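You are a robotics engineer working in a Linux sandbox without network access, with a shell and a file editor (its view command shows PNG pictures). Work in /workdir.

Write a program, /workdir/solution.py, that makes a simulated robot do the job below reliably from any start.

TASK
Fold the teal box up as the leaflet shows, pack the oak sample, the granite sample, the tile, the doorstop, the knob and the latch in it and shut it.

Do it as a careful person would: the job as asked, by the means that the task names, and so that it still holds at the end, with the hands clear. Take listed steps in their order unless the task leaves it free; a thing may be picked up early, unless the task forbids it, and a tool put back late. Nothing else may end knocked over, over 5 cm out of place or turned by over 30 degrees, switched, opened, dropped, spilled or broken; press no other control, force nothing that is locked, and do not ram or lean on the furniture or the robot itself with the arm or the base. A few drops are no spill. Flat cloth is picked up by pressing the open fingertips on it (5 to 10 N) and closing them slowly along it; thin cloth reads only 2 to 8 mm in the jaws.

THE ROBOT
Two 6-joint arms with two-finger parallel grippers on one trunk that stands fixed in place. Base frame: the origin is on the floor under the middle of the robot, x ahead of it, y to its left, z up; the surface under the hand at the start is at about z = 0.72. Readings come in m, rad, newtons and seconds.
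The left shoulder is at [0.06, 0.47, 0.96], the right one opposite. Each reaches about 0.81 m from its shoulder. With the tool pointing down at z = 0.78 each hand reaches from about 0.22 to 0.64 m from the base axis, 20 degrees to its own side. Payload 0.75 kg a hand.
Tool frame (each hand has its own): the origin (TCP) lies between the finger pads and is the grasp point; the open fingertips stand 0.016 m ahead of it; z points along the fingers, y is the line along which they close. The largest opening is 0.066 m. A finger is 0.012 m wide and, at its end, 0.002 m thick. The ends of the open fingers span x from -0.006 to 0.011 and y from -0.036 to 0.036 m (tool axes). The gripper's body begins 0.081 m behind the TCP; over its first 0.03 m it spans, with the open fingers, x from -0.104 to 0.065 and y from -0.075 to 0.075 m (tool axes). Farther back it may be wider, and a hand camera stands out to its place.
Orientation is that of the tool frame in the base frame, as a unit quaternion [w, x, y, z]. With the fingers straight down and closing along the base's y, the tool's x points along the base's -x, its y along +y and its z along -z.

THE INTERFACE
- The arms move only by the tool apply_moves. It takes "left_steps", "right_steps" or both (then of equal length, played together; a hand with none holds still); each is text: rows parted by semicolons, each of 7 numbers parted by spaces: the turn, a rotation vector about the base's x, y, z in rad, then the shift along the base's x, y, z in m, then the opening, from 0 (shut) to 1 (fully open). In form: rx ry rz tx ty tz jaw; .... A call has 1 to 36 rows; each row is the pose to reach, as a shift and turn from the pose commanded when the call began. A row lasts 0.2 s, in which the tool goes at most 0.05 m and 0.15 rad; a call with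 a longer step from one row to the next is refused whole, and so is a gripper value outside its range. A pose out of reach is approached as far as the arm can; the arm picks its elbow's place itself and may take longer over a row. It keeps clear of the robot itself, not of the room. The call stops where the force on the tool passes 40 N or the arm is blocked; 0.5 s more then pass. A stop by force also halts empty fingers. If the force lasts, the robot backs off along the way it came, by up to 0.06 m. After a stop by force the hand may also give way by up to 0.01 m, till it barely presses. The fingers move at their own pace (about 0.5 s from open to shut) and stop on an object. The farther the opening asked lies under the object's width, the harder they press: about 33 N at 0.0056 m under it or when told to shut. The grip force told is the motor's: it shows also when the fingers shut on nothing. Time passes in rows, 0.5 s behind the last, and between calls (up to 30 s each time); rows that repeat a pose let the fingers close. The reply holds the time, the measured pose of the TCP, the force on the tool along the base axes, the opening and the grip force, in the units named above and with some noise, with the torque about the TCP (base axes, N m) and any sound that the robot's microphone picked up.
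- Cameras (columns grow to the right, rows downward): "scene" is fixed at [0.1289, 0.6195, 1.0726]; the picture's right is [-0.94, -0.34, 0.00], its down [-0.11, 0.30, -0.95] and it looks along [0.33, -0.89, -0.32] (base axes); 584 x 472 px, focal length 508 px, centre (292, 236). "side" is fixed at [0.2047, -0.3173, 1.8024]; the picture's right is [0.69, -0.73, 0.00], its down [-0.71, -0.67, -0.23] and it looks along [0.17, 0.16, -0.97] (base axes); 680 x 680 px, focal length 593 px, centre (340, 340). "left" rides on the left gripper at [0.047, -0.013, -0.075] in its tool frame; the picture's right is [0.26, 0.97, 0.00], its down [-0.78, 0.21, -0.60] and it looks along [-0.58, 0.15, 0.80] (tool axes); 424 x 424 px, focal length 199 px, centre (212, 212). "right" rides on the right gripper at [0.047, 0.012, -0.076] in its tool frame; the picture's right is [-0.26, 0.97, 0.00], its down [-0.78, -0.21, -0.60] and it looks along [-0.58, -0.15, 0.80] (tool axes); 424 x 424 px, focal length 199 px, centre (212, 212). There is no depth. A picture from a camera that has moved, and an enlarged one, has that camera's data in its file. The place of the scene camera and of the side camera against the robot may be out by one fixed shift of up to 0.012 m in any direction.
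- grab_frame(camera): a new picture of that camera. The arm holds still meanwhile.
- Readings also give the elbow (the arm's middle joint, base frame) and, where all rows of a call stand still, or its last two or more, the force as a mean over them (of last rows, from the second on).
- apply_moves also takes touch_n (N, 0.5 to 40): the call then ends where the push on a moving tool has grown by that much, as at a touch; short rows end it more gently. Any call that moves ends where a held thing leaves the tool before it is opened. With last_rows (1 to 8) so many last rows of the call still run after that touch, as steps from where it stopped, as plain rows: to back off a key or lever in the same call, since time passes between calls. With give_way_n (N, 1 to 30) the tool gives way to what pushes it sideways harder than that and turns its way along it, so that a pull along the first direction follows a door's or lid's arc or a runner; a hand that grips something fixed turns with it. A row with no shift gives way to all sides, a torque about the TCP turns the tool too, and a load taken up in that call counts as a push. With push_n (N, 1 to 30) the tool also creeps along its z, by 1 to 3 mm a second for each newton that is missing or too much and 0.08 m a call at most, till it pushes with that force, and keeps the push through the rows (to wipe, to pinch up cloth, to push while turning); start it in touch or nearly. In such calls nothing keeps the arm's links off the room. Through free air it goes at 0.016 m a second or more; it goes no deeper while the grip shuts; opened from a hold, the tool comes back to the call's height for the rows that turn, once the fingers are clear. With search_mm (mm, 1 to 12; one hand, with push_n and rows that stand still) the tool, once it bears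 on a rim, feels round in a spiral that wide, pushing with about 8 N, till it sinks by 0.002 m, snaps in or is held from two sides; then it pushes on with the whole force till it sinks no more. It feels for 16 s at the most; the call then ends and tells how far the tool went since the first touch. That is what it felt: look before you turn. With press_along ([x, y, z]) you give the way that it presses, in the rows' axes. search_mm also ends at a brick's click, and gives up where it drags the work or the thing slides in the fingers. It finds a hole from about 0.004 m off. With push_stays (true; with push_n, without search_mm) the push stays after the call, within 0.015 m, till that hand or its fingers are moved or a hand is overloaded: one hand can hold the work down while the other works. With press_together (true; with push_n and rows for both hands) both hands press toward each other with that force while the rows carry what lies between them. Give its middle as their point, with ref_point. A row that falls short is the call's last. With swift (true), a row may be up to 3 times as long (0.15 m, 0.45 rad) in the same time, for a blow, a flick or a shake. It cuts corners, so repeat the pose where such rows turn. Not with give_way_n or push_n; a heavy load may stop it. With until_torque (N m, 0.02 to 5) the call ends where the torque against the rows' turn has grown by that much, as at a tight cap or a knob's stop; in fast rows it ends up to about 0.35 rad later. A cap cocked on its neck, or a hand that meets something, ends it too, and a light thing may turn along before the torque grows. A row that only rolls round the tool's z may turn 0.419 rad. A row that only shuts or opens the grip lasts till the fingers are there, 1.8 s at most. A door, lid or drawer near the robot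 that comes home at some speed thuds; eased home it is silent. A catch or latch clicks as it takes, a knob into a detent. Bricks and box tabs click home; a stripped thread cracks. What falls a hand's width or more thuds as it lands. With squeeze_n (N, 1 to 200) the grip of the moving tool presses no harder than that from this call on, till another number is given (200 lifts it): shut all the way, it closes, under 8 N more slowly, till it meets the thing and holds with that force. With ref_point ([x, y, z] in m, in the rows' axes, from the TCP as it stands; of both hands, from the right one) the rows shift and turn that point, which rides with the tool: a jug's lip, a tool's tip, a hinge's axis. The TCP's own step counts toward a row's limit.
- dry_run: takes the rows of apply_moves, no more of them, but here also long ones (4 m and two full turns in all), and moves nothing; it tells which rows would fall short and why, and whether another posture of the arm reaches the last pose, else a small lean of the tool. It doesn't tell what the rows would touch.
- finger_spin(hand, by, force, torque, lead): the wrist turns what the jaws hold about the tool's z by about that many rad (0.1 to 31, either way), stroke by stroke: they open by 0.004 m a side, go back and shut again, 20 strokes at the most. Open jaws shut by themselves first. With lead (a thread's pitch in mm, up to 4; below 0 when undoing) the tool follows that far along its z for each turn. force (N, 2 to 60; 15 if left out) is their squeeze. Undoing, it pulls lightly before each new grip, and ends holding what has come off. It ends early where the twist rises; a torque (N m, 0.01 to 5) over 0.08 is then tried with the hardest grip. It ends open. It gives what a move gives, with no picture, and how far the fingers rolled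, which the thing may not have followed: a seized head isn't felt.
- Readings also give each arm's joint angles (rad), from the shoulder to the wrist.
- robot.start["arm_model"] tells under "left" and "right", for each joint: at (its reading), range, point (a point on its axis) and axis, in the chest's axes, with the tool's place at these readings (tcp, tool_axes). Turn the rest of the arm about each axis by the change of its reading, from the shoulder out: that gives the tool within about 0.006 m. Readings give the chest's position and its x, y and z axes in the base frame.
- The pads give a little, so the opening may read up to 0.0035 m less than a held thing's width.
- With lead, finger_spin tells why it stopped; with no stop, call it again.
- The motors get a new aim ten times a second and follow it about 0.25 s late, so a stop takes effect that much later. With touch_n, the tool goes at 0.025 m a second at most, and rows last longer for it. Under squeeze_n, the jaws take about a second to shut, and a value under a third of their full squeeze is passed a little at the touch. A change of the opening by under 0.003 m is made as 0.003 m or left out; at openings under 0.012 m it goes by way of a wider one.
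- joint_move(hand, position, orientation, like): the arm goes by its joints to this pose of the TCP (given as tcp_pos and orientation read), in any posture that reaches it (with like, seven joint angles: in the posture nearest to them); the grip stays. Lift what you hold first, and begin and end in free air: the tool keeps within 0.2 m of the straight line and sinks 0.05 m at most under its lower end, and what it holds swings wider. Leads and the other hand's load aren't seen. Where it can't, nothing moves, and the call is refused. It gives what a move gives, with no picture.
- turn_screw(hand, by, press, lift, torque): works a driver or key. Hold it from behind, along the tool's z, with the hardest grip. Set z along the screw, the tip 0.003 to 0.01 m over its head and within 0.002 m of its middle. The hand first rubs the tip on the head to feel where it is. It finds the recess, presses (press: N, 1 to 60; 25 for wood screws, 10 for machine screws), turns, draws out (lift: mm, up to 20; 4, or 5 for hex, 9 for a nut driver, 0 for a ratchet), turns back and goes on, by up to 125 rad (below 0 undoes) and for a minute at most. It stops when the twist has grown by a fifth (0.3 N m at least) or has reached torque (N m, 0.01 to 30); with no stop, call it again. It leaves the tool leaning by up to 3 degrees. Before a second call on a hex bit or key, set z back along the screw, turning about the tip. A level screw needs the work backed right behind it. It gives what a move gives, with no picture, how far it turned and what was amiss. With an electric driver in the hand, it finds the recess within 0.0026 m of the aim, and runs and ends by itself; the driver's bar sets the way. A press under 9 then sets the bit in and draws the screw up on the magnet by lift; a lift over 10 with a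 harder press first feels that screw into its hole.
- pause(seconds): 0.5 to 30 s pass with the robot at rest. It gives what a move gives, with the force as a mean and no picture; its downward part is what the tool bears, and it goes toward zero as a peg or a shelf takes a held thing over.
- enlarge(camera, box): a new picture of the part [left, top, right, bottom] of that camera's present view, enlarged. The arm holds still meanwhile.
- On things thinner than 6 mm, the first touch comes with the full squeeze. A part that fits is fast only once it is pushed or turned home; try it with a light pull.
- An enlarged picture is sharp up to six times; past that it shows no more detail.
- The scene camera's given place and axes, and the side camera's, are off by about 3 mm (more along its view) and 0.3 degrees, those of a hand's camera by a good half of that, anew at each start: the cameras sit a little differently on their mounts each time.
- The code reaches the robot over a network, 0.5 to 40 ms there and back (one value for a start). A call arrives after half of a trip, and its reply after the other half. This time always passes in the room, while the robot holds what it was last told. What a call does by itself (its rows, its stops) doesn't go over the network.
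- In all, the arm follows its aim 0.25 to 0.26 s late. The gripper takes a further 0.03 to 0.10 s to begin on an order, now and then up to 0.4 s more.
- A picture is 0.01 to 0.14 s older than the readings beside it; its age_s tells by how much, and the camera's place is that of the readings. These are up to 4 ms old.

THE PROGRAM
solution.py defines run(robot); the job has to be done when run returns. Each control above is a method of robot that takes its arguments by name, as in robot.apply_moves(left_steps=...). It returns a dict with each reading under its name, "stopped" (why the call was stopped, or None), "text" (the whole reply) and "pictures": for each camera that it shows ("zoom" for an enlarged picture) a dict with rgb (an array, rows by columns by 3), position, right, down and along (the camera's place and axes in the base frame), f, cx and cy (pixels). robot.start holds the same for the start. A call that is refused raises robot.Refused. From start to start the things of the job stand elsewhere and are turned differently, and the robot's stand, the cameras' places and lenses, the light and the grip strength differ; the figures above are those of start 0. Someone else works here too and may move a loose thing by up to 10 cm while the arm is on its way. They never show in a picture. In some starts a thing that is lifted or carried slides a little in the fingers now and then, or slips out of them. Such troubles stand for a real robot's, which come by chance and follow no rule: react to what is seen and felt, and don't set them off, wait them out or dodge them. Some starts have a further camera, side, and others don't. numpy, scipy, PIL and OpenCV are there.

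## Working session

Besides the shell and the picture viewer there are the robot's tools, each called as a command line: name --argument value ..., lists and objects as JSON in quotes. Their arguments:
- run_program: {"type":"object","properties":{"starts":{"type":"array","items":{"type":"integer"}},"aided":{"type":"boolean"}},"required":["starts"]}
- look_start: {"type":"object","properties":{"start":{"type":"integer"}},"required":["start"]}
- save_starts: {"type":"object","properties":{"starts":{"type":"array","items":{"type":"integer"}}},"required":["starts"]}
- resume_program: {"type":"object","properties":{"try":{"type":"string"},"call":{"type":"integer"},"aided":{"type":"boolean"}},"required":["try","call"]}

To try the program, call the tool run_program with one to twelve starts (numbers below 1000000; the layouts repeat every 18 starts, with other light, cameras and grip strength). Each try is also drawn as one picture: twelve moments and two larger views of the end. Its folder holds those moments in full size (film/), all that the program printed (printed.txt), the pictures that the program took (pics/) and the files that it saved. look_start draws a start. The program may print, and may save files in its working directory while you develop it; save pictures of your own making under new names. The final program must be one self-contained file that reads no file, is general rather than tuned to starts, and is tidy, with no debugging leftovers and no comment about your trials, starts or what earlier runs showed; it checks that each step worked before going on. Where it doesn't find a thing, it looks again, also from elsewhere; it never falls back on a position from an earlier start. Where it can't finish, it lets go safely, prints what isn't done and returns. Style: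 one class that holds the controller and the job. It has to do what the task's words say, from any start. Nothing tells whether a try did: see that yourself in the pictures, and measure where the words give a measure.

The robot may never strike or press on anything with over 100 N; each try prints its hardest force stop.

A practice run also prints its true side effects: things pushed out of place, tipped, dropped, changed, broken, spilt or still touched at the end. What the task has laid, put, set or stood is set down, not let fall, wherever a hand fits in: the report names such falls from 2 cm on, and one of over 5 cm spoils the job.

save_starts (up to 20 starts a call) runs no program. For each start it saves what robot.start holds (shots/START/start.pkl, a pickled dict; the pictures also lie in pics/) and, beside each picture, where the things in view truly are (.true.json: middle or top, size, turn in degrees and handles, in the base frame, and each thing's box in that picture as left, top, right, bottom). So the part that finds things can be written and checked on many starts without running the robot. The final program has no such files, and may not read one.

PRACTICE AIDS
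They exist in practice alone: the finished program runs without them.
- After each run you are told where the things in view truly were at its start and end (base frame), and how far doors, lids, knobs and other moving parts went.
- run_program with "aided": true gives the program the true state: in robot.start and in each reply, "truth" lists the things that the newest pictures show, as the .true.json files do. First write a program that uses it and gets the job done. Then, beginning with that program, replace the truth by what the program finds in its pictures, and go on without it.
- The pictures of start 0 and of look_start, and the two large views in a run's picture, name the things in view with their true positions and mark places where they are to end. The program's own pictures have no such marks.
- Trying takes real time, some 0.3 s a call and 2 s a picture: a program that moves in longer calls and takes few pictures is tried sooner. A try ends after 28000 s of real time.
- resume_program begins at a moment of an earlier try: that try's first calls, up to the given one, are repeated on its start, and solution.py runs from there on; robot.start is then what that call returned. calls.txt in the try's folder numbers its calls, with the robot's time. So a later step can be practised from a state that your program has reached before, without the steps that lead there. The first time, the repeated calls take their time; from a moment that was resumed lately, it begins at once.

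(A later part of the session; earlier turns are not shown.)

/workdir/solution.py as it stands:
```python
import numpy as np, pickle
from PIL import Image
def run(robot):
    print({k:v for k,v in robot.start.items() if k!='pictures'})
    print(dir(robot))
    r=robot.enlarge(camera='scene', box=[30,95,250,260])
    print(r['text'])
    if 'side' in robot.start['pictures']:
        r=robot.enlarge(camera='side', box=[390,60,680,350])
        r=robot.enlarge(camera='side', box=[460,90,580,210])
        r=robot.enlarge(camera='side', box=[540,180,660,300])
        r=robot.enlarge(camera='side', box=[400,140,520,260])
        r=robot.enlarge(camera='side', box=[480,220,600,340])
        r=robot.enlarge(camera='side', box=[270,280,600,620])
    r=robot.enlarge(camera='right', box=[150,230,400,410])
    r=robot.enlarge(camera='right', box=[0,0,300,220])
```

View /workdir/v/m_side0.png

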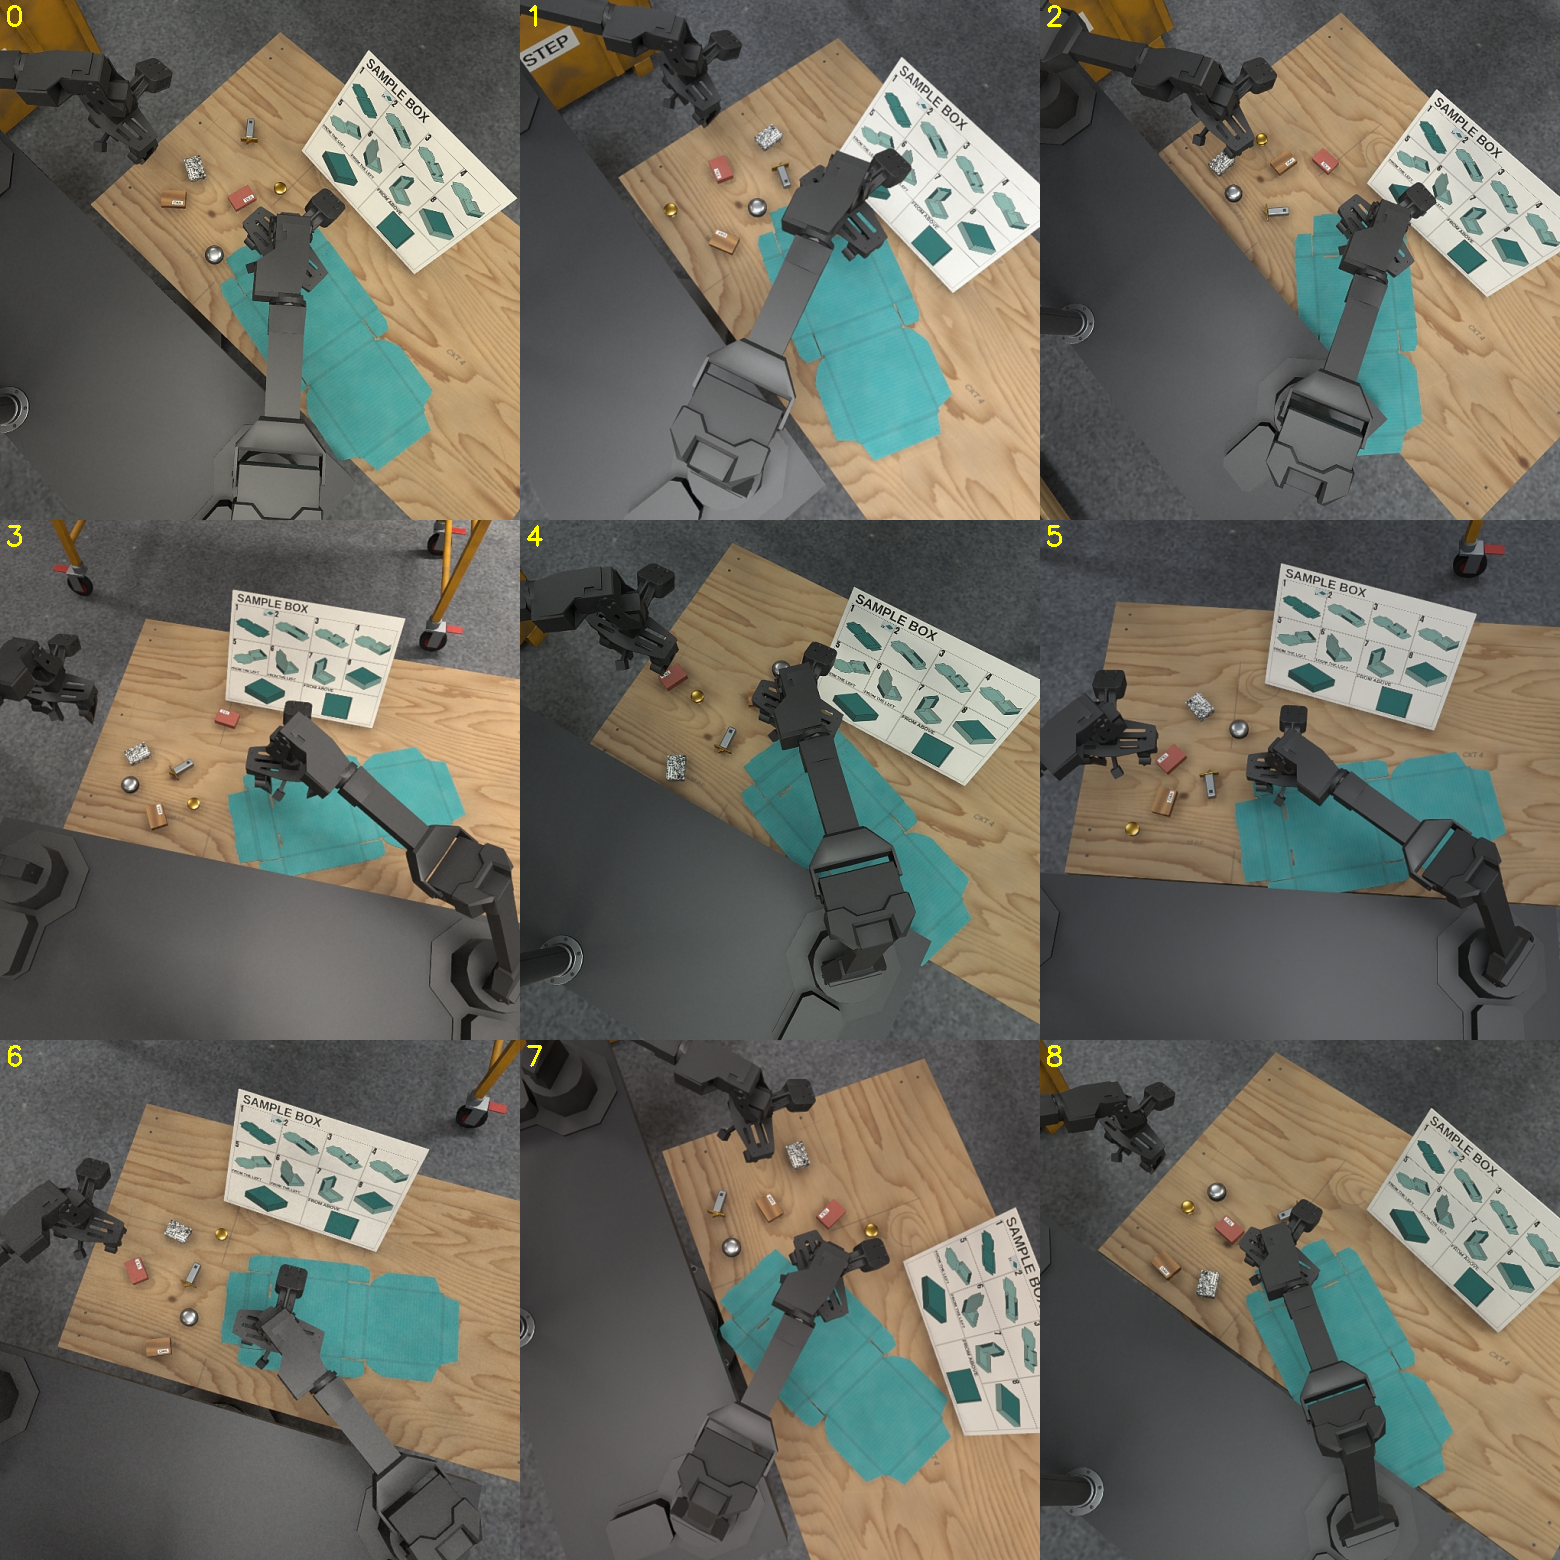

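View /workdir/v/m_side1.png

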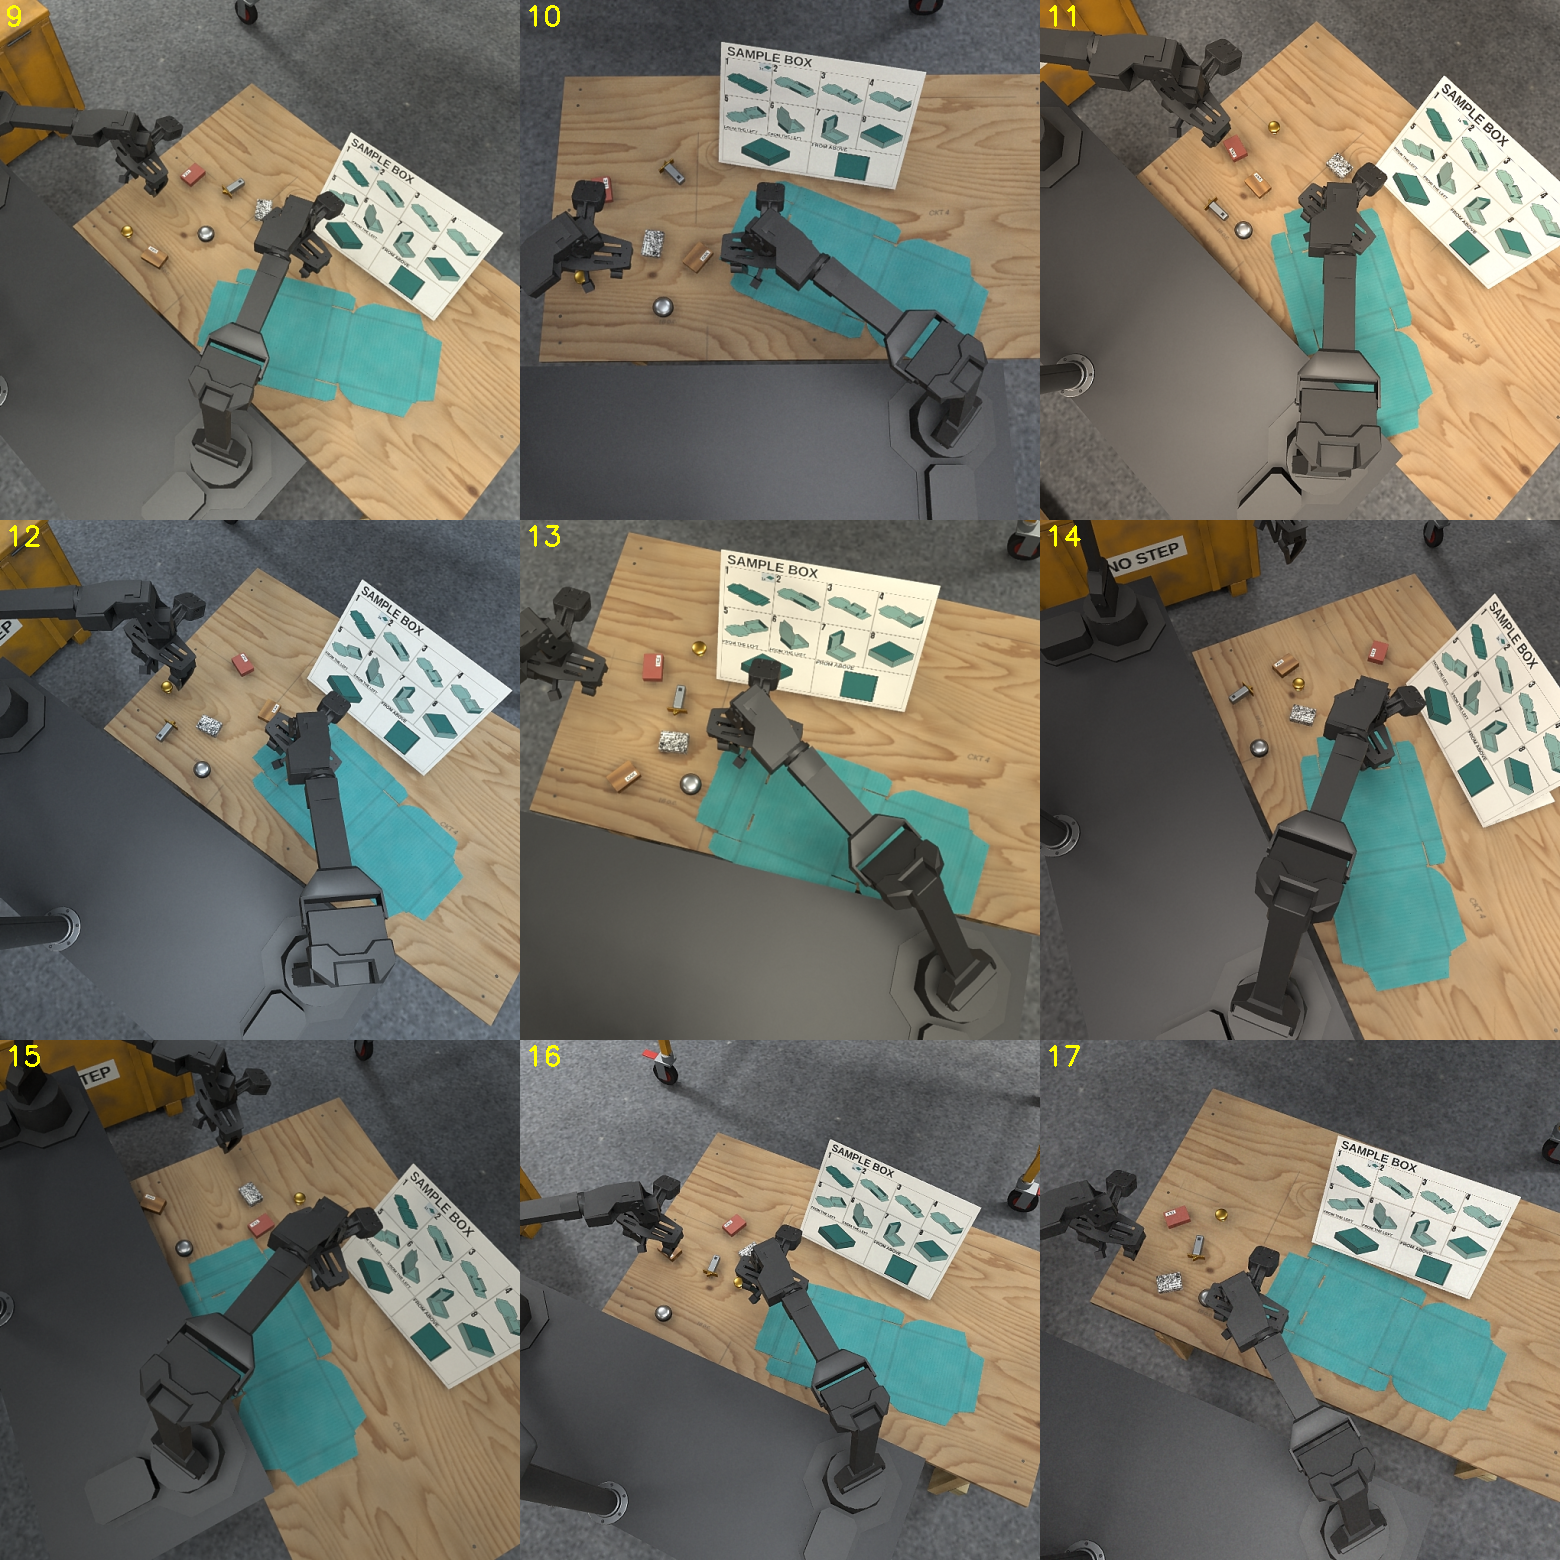

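View /workdir/v/m_scene0.png

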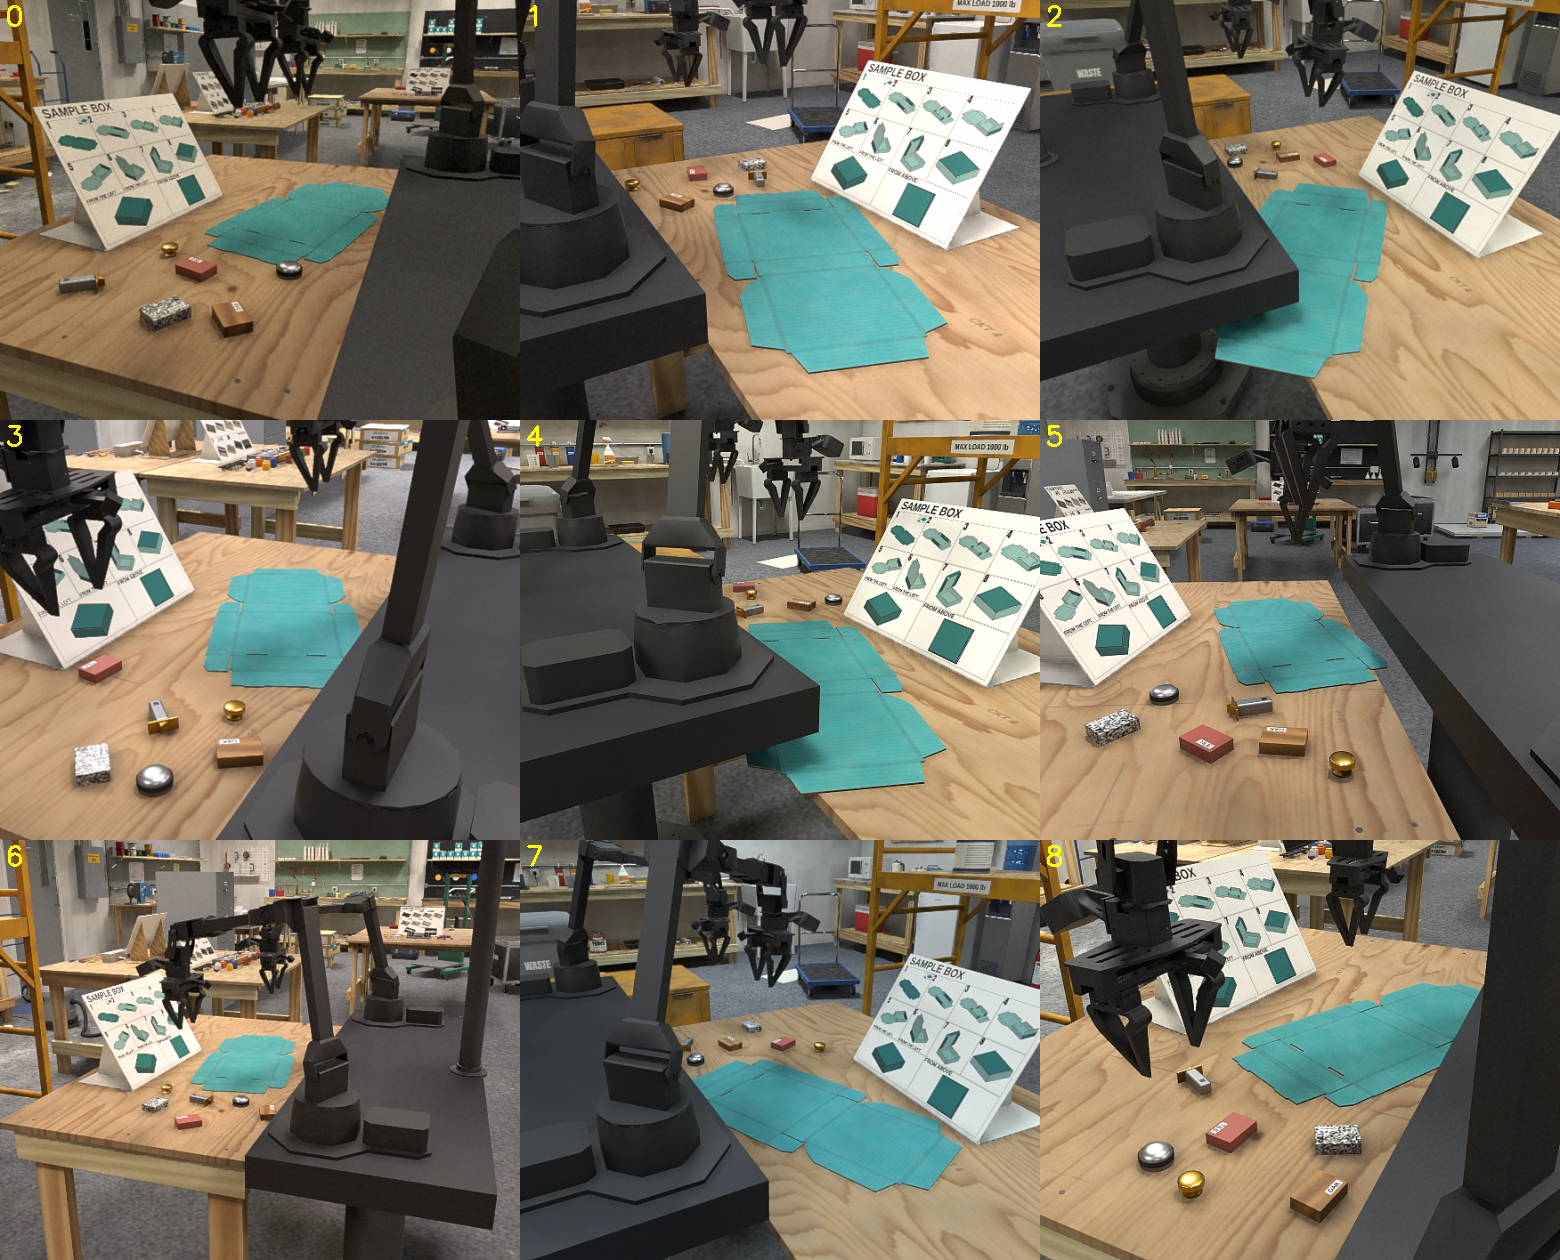

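```bash
cd /workdir; python3 -c "import mujoco; print(mujoco.__version__)"
```

```text
3.10.0
```

```bash
mkdir -p /workdir/dev && cd /workdir/dev && cat > lib0.py <<'EOF'
import numpy as np, pickle, time
from scipy.spatial.transform import Rotation as Rot
np.set_printoptions(precision=4, suppress=True, linewidth=200)
DOWN=np.diag([-1.,1,-1])
def rv(v): return Rot.from_rotvec(v).as_matrix()
def rx(a): return rv([np.radians(a),0,0])
def ry(a): return rv([0,np.radians(a),0])
def rz(a): return rv([0,0,np.radians(a)])
def logR(R): return Rot.from_matrix(R).as_rotvec()
def qm(q): return Rot.from_quat([q[1],q[2],q[3],q[0]]).as_matrix()
def A(*a): return np.array(a,float)
class Bot:
    def __init__(s,robot):
        s.robot=robot; s.r=dict(robot.start); s.log=[]
        s.cmd={h:s.pose(h) for h in('left','right')}
        s.jaw={h:min(1,s.r[h+'_width']/0.0659) for h in('left','right')}
        s.truth={}; s.take(robot.start)
    def take(s,r):
        s.r.update(r)
        for t in r.get('truth',[]) or []: s.truth[t['name']]=t
        s.log.append({k:v for k,v in r.items() if k!='pictures'})
        return r
    def pose(s,h): return np.array(s.r[h+'_tcp_pos']),qm(s.r[h+'_orientation'])
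    def go(s,left=None,right=None,v=0.03,w=0.12,hold=0,**kw):
        """lists of (p,R,jaw) waypoints, both hands in step"""
        way={h:([x] if isinstance(x,tuple) else x) for h,x in(('left',left),('right',right)) if x is not None}
        cur={h:(*s.cmd[h],s.jaw[h]) for h in way}; rows={h:[] for h in way}
        for i in range(max(len(x) for x in way.values())):
            nxt={}
            n=1
            for h in way:
                p,R,j=way[h][min(i,len(way[h])-1)]
                p=cur[h][0] if p is None else np.array(p,float); R=cur[h][1] if R is None else R; j=cur[h][2] if j is None else j
                nxt[h]=(p,R,j)
                n=max(n,int(np.ceil(np.linalg.norm(p-cur[h][0])/v)),int(np.ceil(np.linalg.norm(logR(R@cur[h][1].T))/w)))
            for h in way:
                d=logR(nxt[h][1]@cur[h][1].T)
                for k in range(1,n+1):
                    t=k/n
                    rows[h].append((cur[h][0]+t*(nxt[h][0]-cur[h][0]),rv(t*d)@cur[h][1],cur[h][2]+t*(nxt[h][2]-cur[h][2])))
            cur=nxt
        for h in way: rows[h]+=[rows[h][-1]]*hold
        N=len(next(iter(rows.values())))
        for a in range(0,N,36):
            args={}
            for h in way:
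                p0,R0=s.cmd[h]
                args[h+'_steps']='; '.join(' '.join('%.5f'%x for x in (*logR(R@R0.T),*(p-p0),j)) for p,R,j in rows[h][a:a+36])
            r=s.take(s.robot.apply_moves(**args,**kw))
            for h in way:
                p,R,j=rows[h][a:a+36][-1]; s.cmd[h]=(p,R); s.jaw[h]=j
            if r['stopped']:
                print('STOP',r['stopped'])
                for h in way: s.cmd[h]=s.pose(h)
                break
        return r
    def show(s,tag='',hs=('left','right')):
        o=f"[{tag}] t={s.r['t']}"
        for h in hs:
            p,R=s.pose(h)
            o+=f" {h[0]}: p={p} e={np.round((p-s.cmd[h][0])*1000,1)} er={np.round(np.degrees(logR(R@s.cmd[h][1].T)),1)} F={s.r[h+'_force']} w={s.r[h+'_width']}"
        print(o)
    def angles(s,r=None):
        r=r or s.r
        print('    ',{t['name'][9:]:t['now'] for t in r.get('truth',[]) if 'now' in t},[(t['centre'],t['yaw'],t['tilt']) for t in r.get('truth',[]) if t['name']=='teal box'])
    def grab(s,c): return s.take(s.robot.grab_frame(camera=c))
    def zoom(s,c,box): return s.take(s.robot.enlarge(camera=c,box=[int(b) for b in box]))
    def zoom_at(s,c,P,half):
        pic=s.robot.start['pictures'][c] if c in s.robot.start['pictures'] else s.grab(c)['pictures'][c]
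        d=np.array(P)-pic['position']; z=d@pic['along']
        u=pic['cx']+pic['f']*(d@pic['right'])/z; v=pic['cy']+pic['f']*(d@pic['down'])/z; k=pic['f']*half/z
        H,W=pic['rgb'].shape[:2]; kx=k*W/H
        u=np.clip(u,kx,W-kx); v=np.clip(v,k,H-k)
        return s.zoom(c,[u-kx,v-k,u+kx,v+k])
    def save(s): pickle.dump(s.log,open('log.pkl','wb'))
EOF
cat > e1.py <<'EOF'
def run(robot):
    b=Bot(robot)
    t0=time.time()
    r=b.go(right=(A(.15,-.8,1.1),rz(-60)@DOWN,1),left=(A(.45,.33,.86),DOWN,1))
    print(r['text']); print(list(r['pictures']), time.time()-t0); b.show()
    r=b.grab('side')
    c=np.array(b.truth['teal box']['centre'])
    for dx,dy in [(-.08,.12),(.08,.12),(-.08,-.1),(.08,-.1),(0,-.3)]:
        b.zoom_at('side',c+rz(10)@A(dx,dy,0),.11 if dy>-.2 else .18)
    b.zoom_at('side',c+rz(10)@A(0,-.1,0),.35)
    b.go(left=(A(.40,.33,.80),DOWN,1))
    b.zoom_at('scene',A(.40,.33,.86),.11)
    b.go(left=(None,rz(-108)@DOWN,1))
    b.zoom_at('scene',A(.40,.33,.86),.11)
    b.grab('left')
    b.go(left=(None,None,0),hold=3)
    b.zoom_at('scene',A(.40,.33,.86),.11)
    b.grab('left')
    b.go(left=(None,rz(-18)@DOWN,0))
    b.zoom_at('scene',A(.40,.33,.86),.11)
    b.show()
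    b.save()
EOF
cat > mk <<'EOF'
#!/bin/bash
cd /workdir/dev; cat "$@" > ../solution.py; python3 -m py_compile ../solution.py
EOF
chmod +x mk; ./mk lib0.py e1.py
```

```text
(no output)
```

run_program --starts '[6]' --aided true

```text
start 6: the program ran to its end; ended at 16 s after 18 calls; force stops 0; side effects: none; picture: runs/004_start6/film.png
truly, at the start (base frame, m): teal box middle [0.447, -0.156, 0.721], turned -170.0 degrees; oak sample middle [0.268, 0.173, 0.729], turned -67.0 degrees; teal box inside top [0.447, -0.158, 0.723], turned -170.0 degrees; granite sample middle [0.565, 0.218, 0.729], turned -100.0 degrees; tile middle [0.437, 0.289, 0.729], turned 39.0 degrees; doorstop middle [0.36, 0.123, 0.731], turned -65.0 degrees; knob middle [0.588, 0.107, 0.731], turned -72.0 degrees; latch middle [0.464, 0.148, 0.73], turned 172.0 degrees; teal box right front ear middle [0.306, -0.051, 0.721], turned to -0.0 degrees (shut 90.0, open 0.0); teal box right side middle [0.327, -0.177, 0.721], turned to 0.0 degrees (shut 90.0, open 0.0); teal box front wall middle [0.425, -0.032, 0.721], turned to -0.0 degrees (shut 90.0, open 0.0); teal box wall top middle [0.421, -0.004, 0.721], turned to -0.0 degrees (shut 90.0, open 0.0); teal box inner wall middle [0.416, 0.023, 0.721], turned to 0.0 degrees (shut 90.0, open 0.0); teal box right back ear middle [0.349, -0.301, 0.721], turned to 0.0 degrees (shut 90.0, open 0.0); teal box back wall middle [0.468, -0.281, 0.721], turned to -0.0 degrees (shut 90.0, open 0.0); teal box left front ear middle [0.544, -0.01, 0.721], turned to -0.0 degrees (shut 90.0, open 0.0)
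truly, at the end (base frame, m): teal box middle [0.447, -0.156, 0.721], turned -170.0 degrees; oak sample middle [0.268, 0.173, 0.729], turned -67.0 degrees; teal box inside top [0.447, -0.158, 0.723], turned -170.0 degrees; granite sample middle [0.565, 0.218, 0.729], turned -100.0 degrees; tile middle [0.437, 0.289, 0.729], turned 39.0 degrees; doorstop middle [0.36, 0.123, 0.731], turned -65.0 degrees; knob middle [0.588, 0.107, 0.731], turned -72.0 degrees; latch middle [0.464, 0.148, 0.73], turned 172.0 degrees; teal box inner wall middle [0.416, 0.023, 0.721], turned to 0.0 degrees (shut 90.0, open 0.0); teal box wall top middle [0.421, -0.004, 0.721], turned to -0.0 degrees (shut 90.0, open 0.0); teal box front wall middle [0.425, -0.032, 0.721], turned to -0.0 degrees (shut 90.0, open 0.0); teal box left front ear middle [0.544, -0.01, 0.721], turned to -0.0 degrees (shut 90.0, open 0.0); teal box right front ear middle [0.306, -0.051, 0.721], turned to -0.0 degrees (shut 90.0, open 0.0)
truly, parts that move: teal box right front ear turns from 90 (shut) to 0 (open) degrees: -0 at the start, -0 to -0 on the way, -0 at the end; teal box right side turns from 90 (shut) to 0 (open) degrees: 0 at the start, 0 to 0 on the way, 0 at the end; teal box front wall turns from 90 (shut) to 0 (open) degrees: -0 at the start, -0 to -0 on the way, -0 at the end; teal box wall top turns from 90 (shut) to 0 (open) degrees: -0 at the start, -0 to -0 on the way, -0 at the end; teal box inner wall turns from 90 (shut) to 0 (open) degrees: 0 at the start, 0 to 0 on the way, 0 at the end; teal box right back ear turns from 90 (shut) to 0 (open) degrees: 0 at the start, 0 to 0 on the way, 0 at the end; teal box back wall turns from 90 (shut) to 0 (open) degrees: -0 at the start,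 -0 to -0 on the way, -0 at the end; teal box left front ear turns from 90 (shut) to 0 (open) degrees: -0 at the start, -0 to -0 on the way, -0 at the end
t: 5.6
left_tcp_pos: [0.4493, 0.329, 0.8663]
left_orientation: [0.006, 0.0, 1.0, -0.003]
left_force: [2.1, -0.2, 2.6]
left_ft_torque: [0.06, 0.16, -0.01]
left_width: 0.0659
left_grip_force: 0.0
left_joint angles: [0.346, 0.339, 0.0, 1.784, 0.002, 1.007, 0.344]
left_elbow: [0.2071, 0.4171, 1.2231]
right_tcp_pos: [0.1493, -0.7976, 1.1021]
right_orientation: [0.002, 0.499, 0.866, 0.01]
right_force: [-1.4, 4.1, -2.4]
right_ft_torque: [-0.06, -0.01, -0.02]
right_width: 0.0659
right_grip_force: 0.0
right_joint angles: [-1.316, -0.051, 0.0, 1.491, 0.017, 1.712, -0.269]
right_elbow: [0.0712, -0.5131, 1.263]
left joints allow a turn about the tool's z of: [3.316, -2.618]
right joints allow a turn about the tool's z of: [3.316, -2.793]
chest position: [-0.0, -0.0, 0.96]
chest axes: [[1.0, 0.0, 0.0], [0.0, 1.0, 0.0], [0.0, 0.0, 1.0]]
[] 2.7254514694213867
[] t=5.6 l: p=[0.4493 0.329  0.8663] e=[-0.7 -1.   6.3] er=[-0.3 -0.7  0. ] F=[2.1, -0.2, 2.6] w=0.0659 r: p=[ 0.1493 -0.7976  1.1021] e=[-0.7  2.4  2.1] er=[ 0.9 -0.8  0.1] F=[-1.4, 4.1, -2.4] w=0.0659
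[] t=15.8 l: p=[0.3984 0.3316 0.8001] e=[-1.6  1.6  0.1] er=[-0.4  0.3 -0.2] F=[3.8, -2.0, -0.3] w=0.0 r: p=[ 0.1494 -0.799   1.1033] e=[-0.6  1.   3.3] er=[ 0.7 -0.9  0.2] F=[-0.8, 3.6, -1.0] w=0.0659
```

```bash
cd /workdir; ls runs/004_start6 runs/004_start6/pics; cat > dev/mont.py <<'EOF'
import sys,cv2,numpy as np
out,cols,w=sys.argv[1],int(sys.argv[2]),int(sys.argv[3])
ims=[]
for f in sys.argv[4:]:
    im=cv2.imread(f); im=cv2.resize(im,(w,int(im.shape[0]*w/im.shape[1])),interpolation=cv2.INTER_AREA if w<im.shape[1] else cv2.INTER_CUBIC)
    cv2.putText(im,f.split('/')[-1][:-4],(4,16),0,.5,(0,255,255),1); ims.append(im)
rows=[]
for i in range(0,len(ims),cols):
    r=ims[i:i+cols]; H=max(x.shape[0] for x in r)
    r=[np.pad(x,((0,H-x.shape[0]),(0,0),(0,0))) for x in r]+[np.zeros((H,w,3),np.uint8)]*(cols-len(r))
    rows.append(np.hstack(r))
cv2.imwrite(out,np.vstack(rows))
EOF
cd runs/004_start6/pics; python3 ../../../dev/mont.py /workdir/v/a.png 3 500 01[0-9]_*.png; cat > /tmp/a.py <<'EOF'
import json,cv2,numpy as np,glob
# rectify to box frame, 3 px/mm
c=np.array([.447,-.156,.723]); a=np.radians(10); X=np.array([np.cos(a),np.sin(a),0]); Y=np.array([-np.sin(a),np.cos(a),0])
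f=sorted(glob.glob('/workdir/runs/004_start6/pics/*zoom.png'))[:6]
S=2400
ys,xs=np.meshgrid(np.arange(.23,-.42,-1/S),np.arange(.165,-.165,-1/S))
P=c+xs[...,None]*X+ys[...,None]*Y
out=np.zeros(P.shape,np.uint8)
for g in [f[5],f[4]]+f[:4]:
    j=json.load(open(g[:-4]+'.json')); im=cv2.imread(g); d=P-j['position']; z=d@j['along']
    u=(j['cx']+j['f']*(d@j['right'])/z-.5).astype('f'); v=(j['cy']+j['f']*(d@j['down'])/z-.5).astype('f')
    m=(u>1)&(v>1)&(u<678)&(v<678)
    out[m]=cv2.remap(im,u,v,cv2.INTER_LINEAR)[m]
cv2.imwrite('/workdir/v/blank.png',out); print(out.shape)
EOF
python3 /tmp/a.py
```

```text
runs/004_start6:
calls.txt
film
film.png
log.pkl
pics
printed.txt
solution.py

runs/004_start6/pics:
000_left.json
000_left.png
000_right.json
000_right.png
000_scene.json
000_scene.png
000_side.json
000_side.png
003_side.json
003_side.png
004_zoom.json
004_zoom.png
005_zoom.json
005_zoom.png
006_zoom.json
006_zoom.png
007_zoom.json
007_zoom.png
008_zoom.json
008_zoom.png
009_zoom.json
009_zoom.png
011_zoom.json
011_zoom.png
014_zoom.json
014_zoom.png
015_left.json
015_left.png
017_zoom.json
017_zoom.png
018_left.json
018_left.png
021_zoom.json
021_zoom.png
(792, 1560, 3)
```

View /workdir/v/a.png

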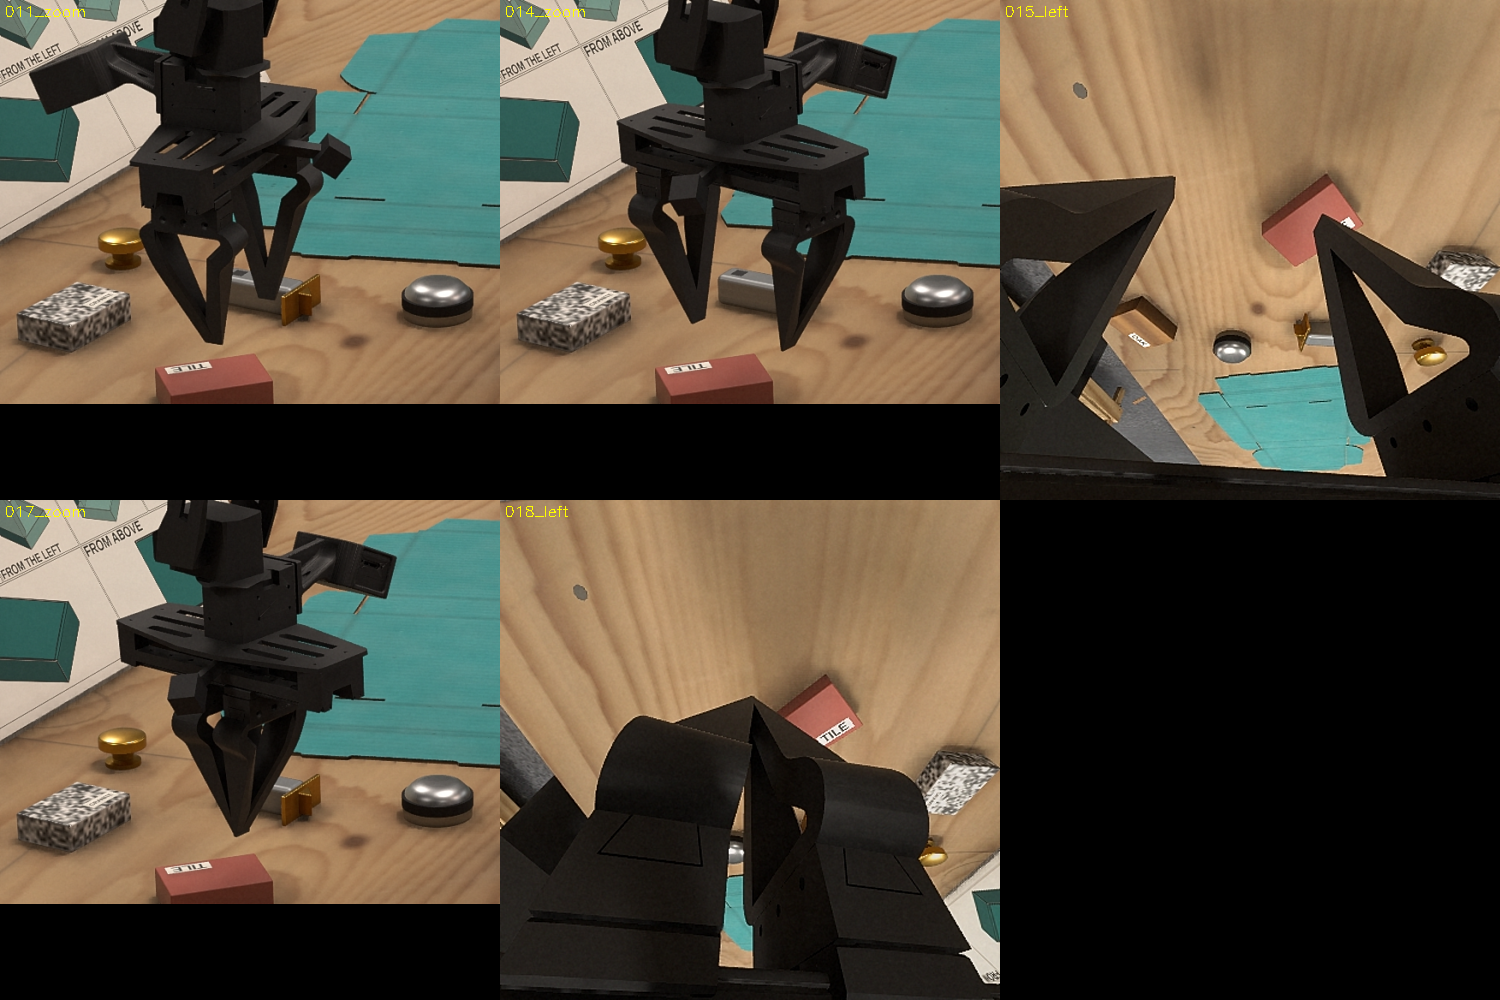

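View /workdir/v/blank.png

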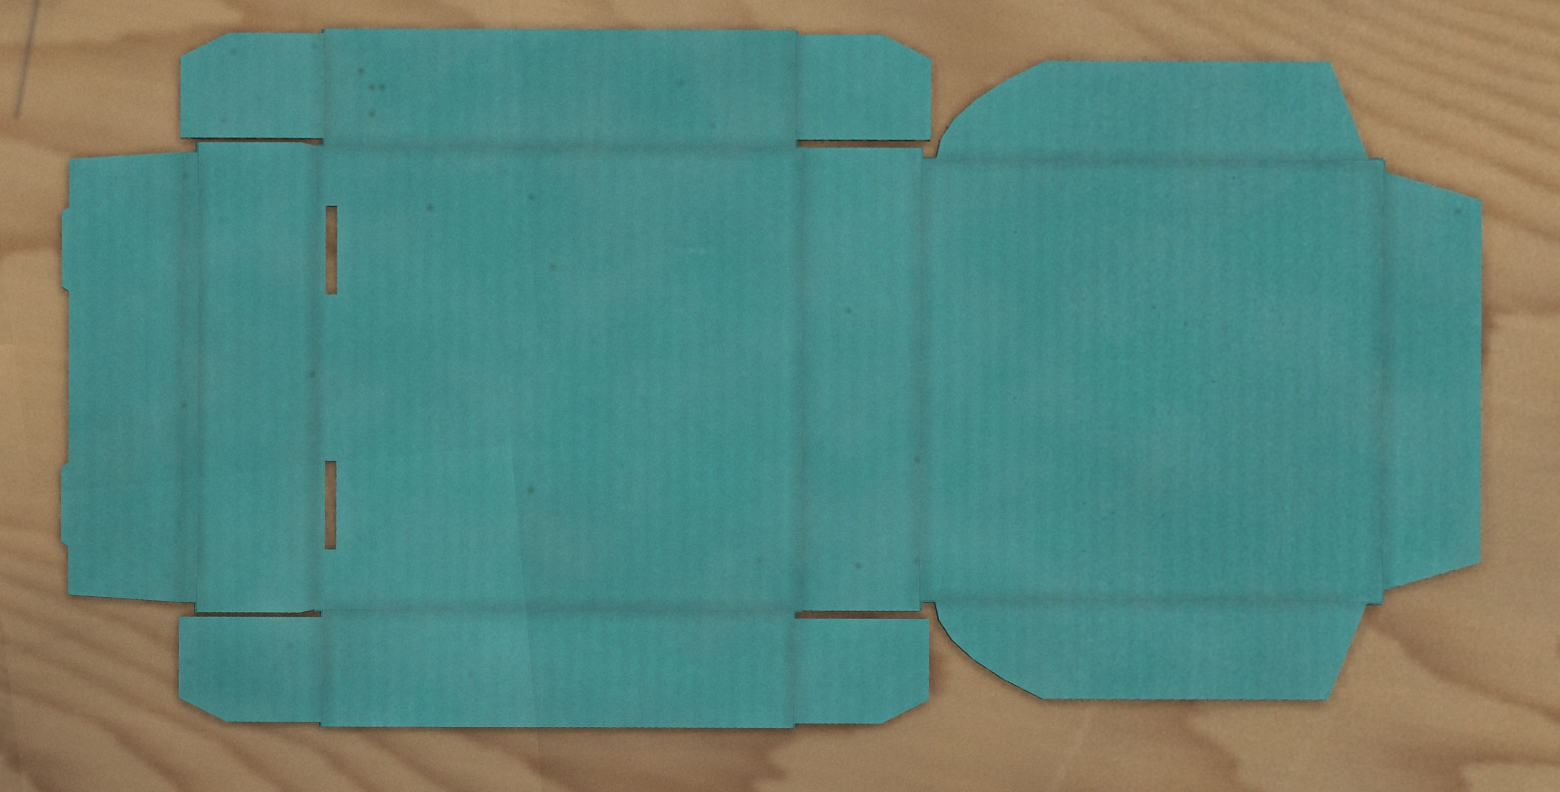

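```bash
cd /workdir/dev && cat > e2.py <<'EOF'
def run(robot):
    b=Bot(robot)
    c=np.array(b.truth['teal box']['centre']); yaw=b.truth['teal box']['yaw']-180; B=rz(yaw)
    P=lambda x,y,z:A(c[0],c[1],.72)+B@A(x,y,z)
    for (x,y,z,a,tx,ty) in [(0,0,.25,0,0,0),(0,0,.15,0,0,0),(0,0,.06,0,0,0),(-.11,0,.06,0,0,0),(-.11,0,.06,90,0,0),(-.11,0,.06,90,0,-30),(-.11,0,.06,90,0,30),(-.11,0,.06,-90,0,0),(.11,0,.06,-90,0,0),(.11,0,.06,90,0,0),(.11,0,.06,90,0,-30),(0,.12,.06,0,0,0),(0,.12,.06,0,30,0),(0,.12,.06,0,-20,0),(0,-.2,.08,0,0,0),(0,-.2,.08,90,0,0)]:
        b.go(right=(P(x,y,z),B@rx(tx)@ry(ty)@rz(a)@DOWN,1),hold=1); b.show(str((x,y,z,a,tx,ty)),['right'])
        b.grab('right')
    b.go(right=(A(.3,-.5,1.0),DOWN,1))
    for (x,y,z,a,tx,ty) in [(-.05,.25,.2,0,0,0),(-.05,.15,.15,-50,-20,0),(-.05,.1,.08,-50,-35,0),(0,.05,.08,-90,-45,0),(0,.05,.08,0,-45,0),(0,.15,.08,-90,-45,0)]:
        b.go(left=(P(x,y,z),B@rx(tx)@ry(ty)@rz(a)@DOWN,1),hold=1); b.show(str((x,y,z,a,tx,ty)),['left'])
        b.grab('left')
    b.save()
EOF
./mk lib0.py e2.py
```

```text
(no output)
```

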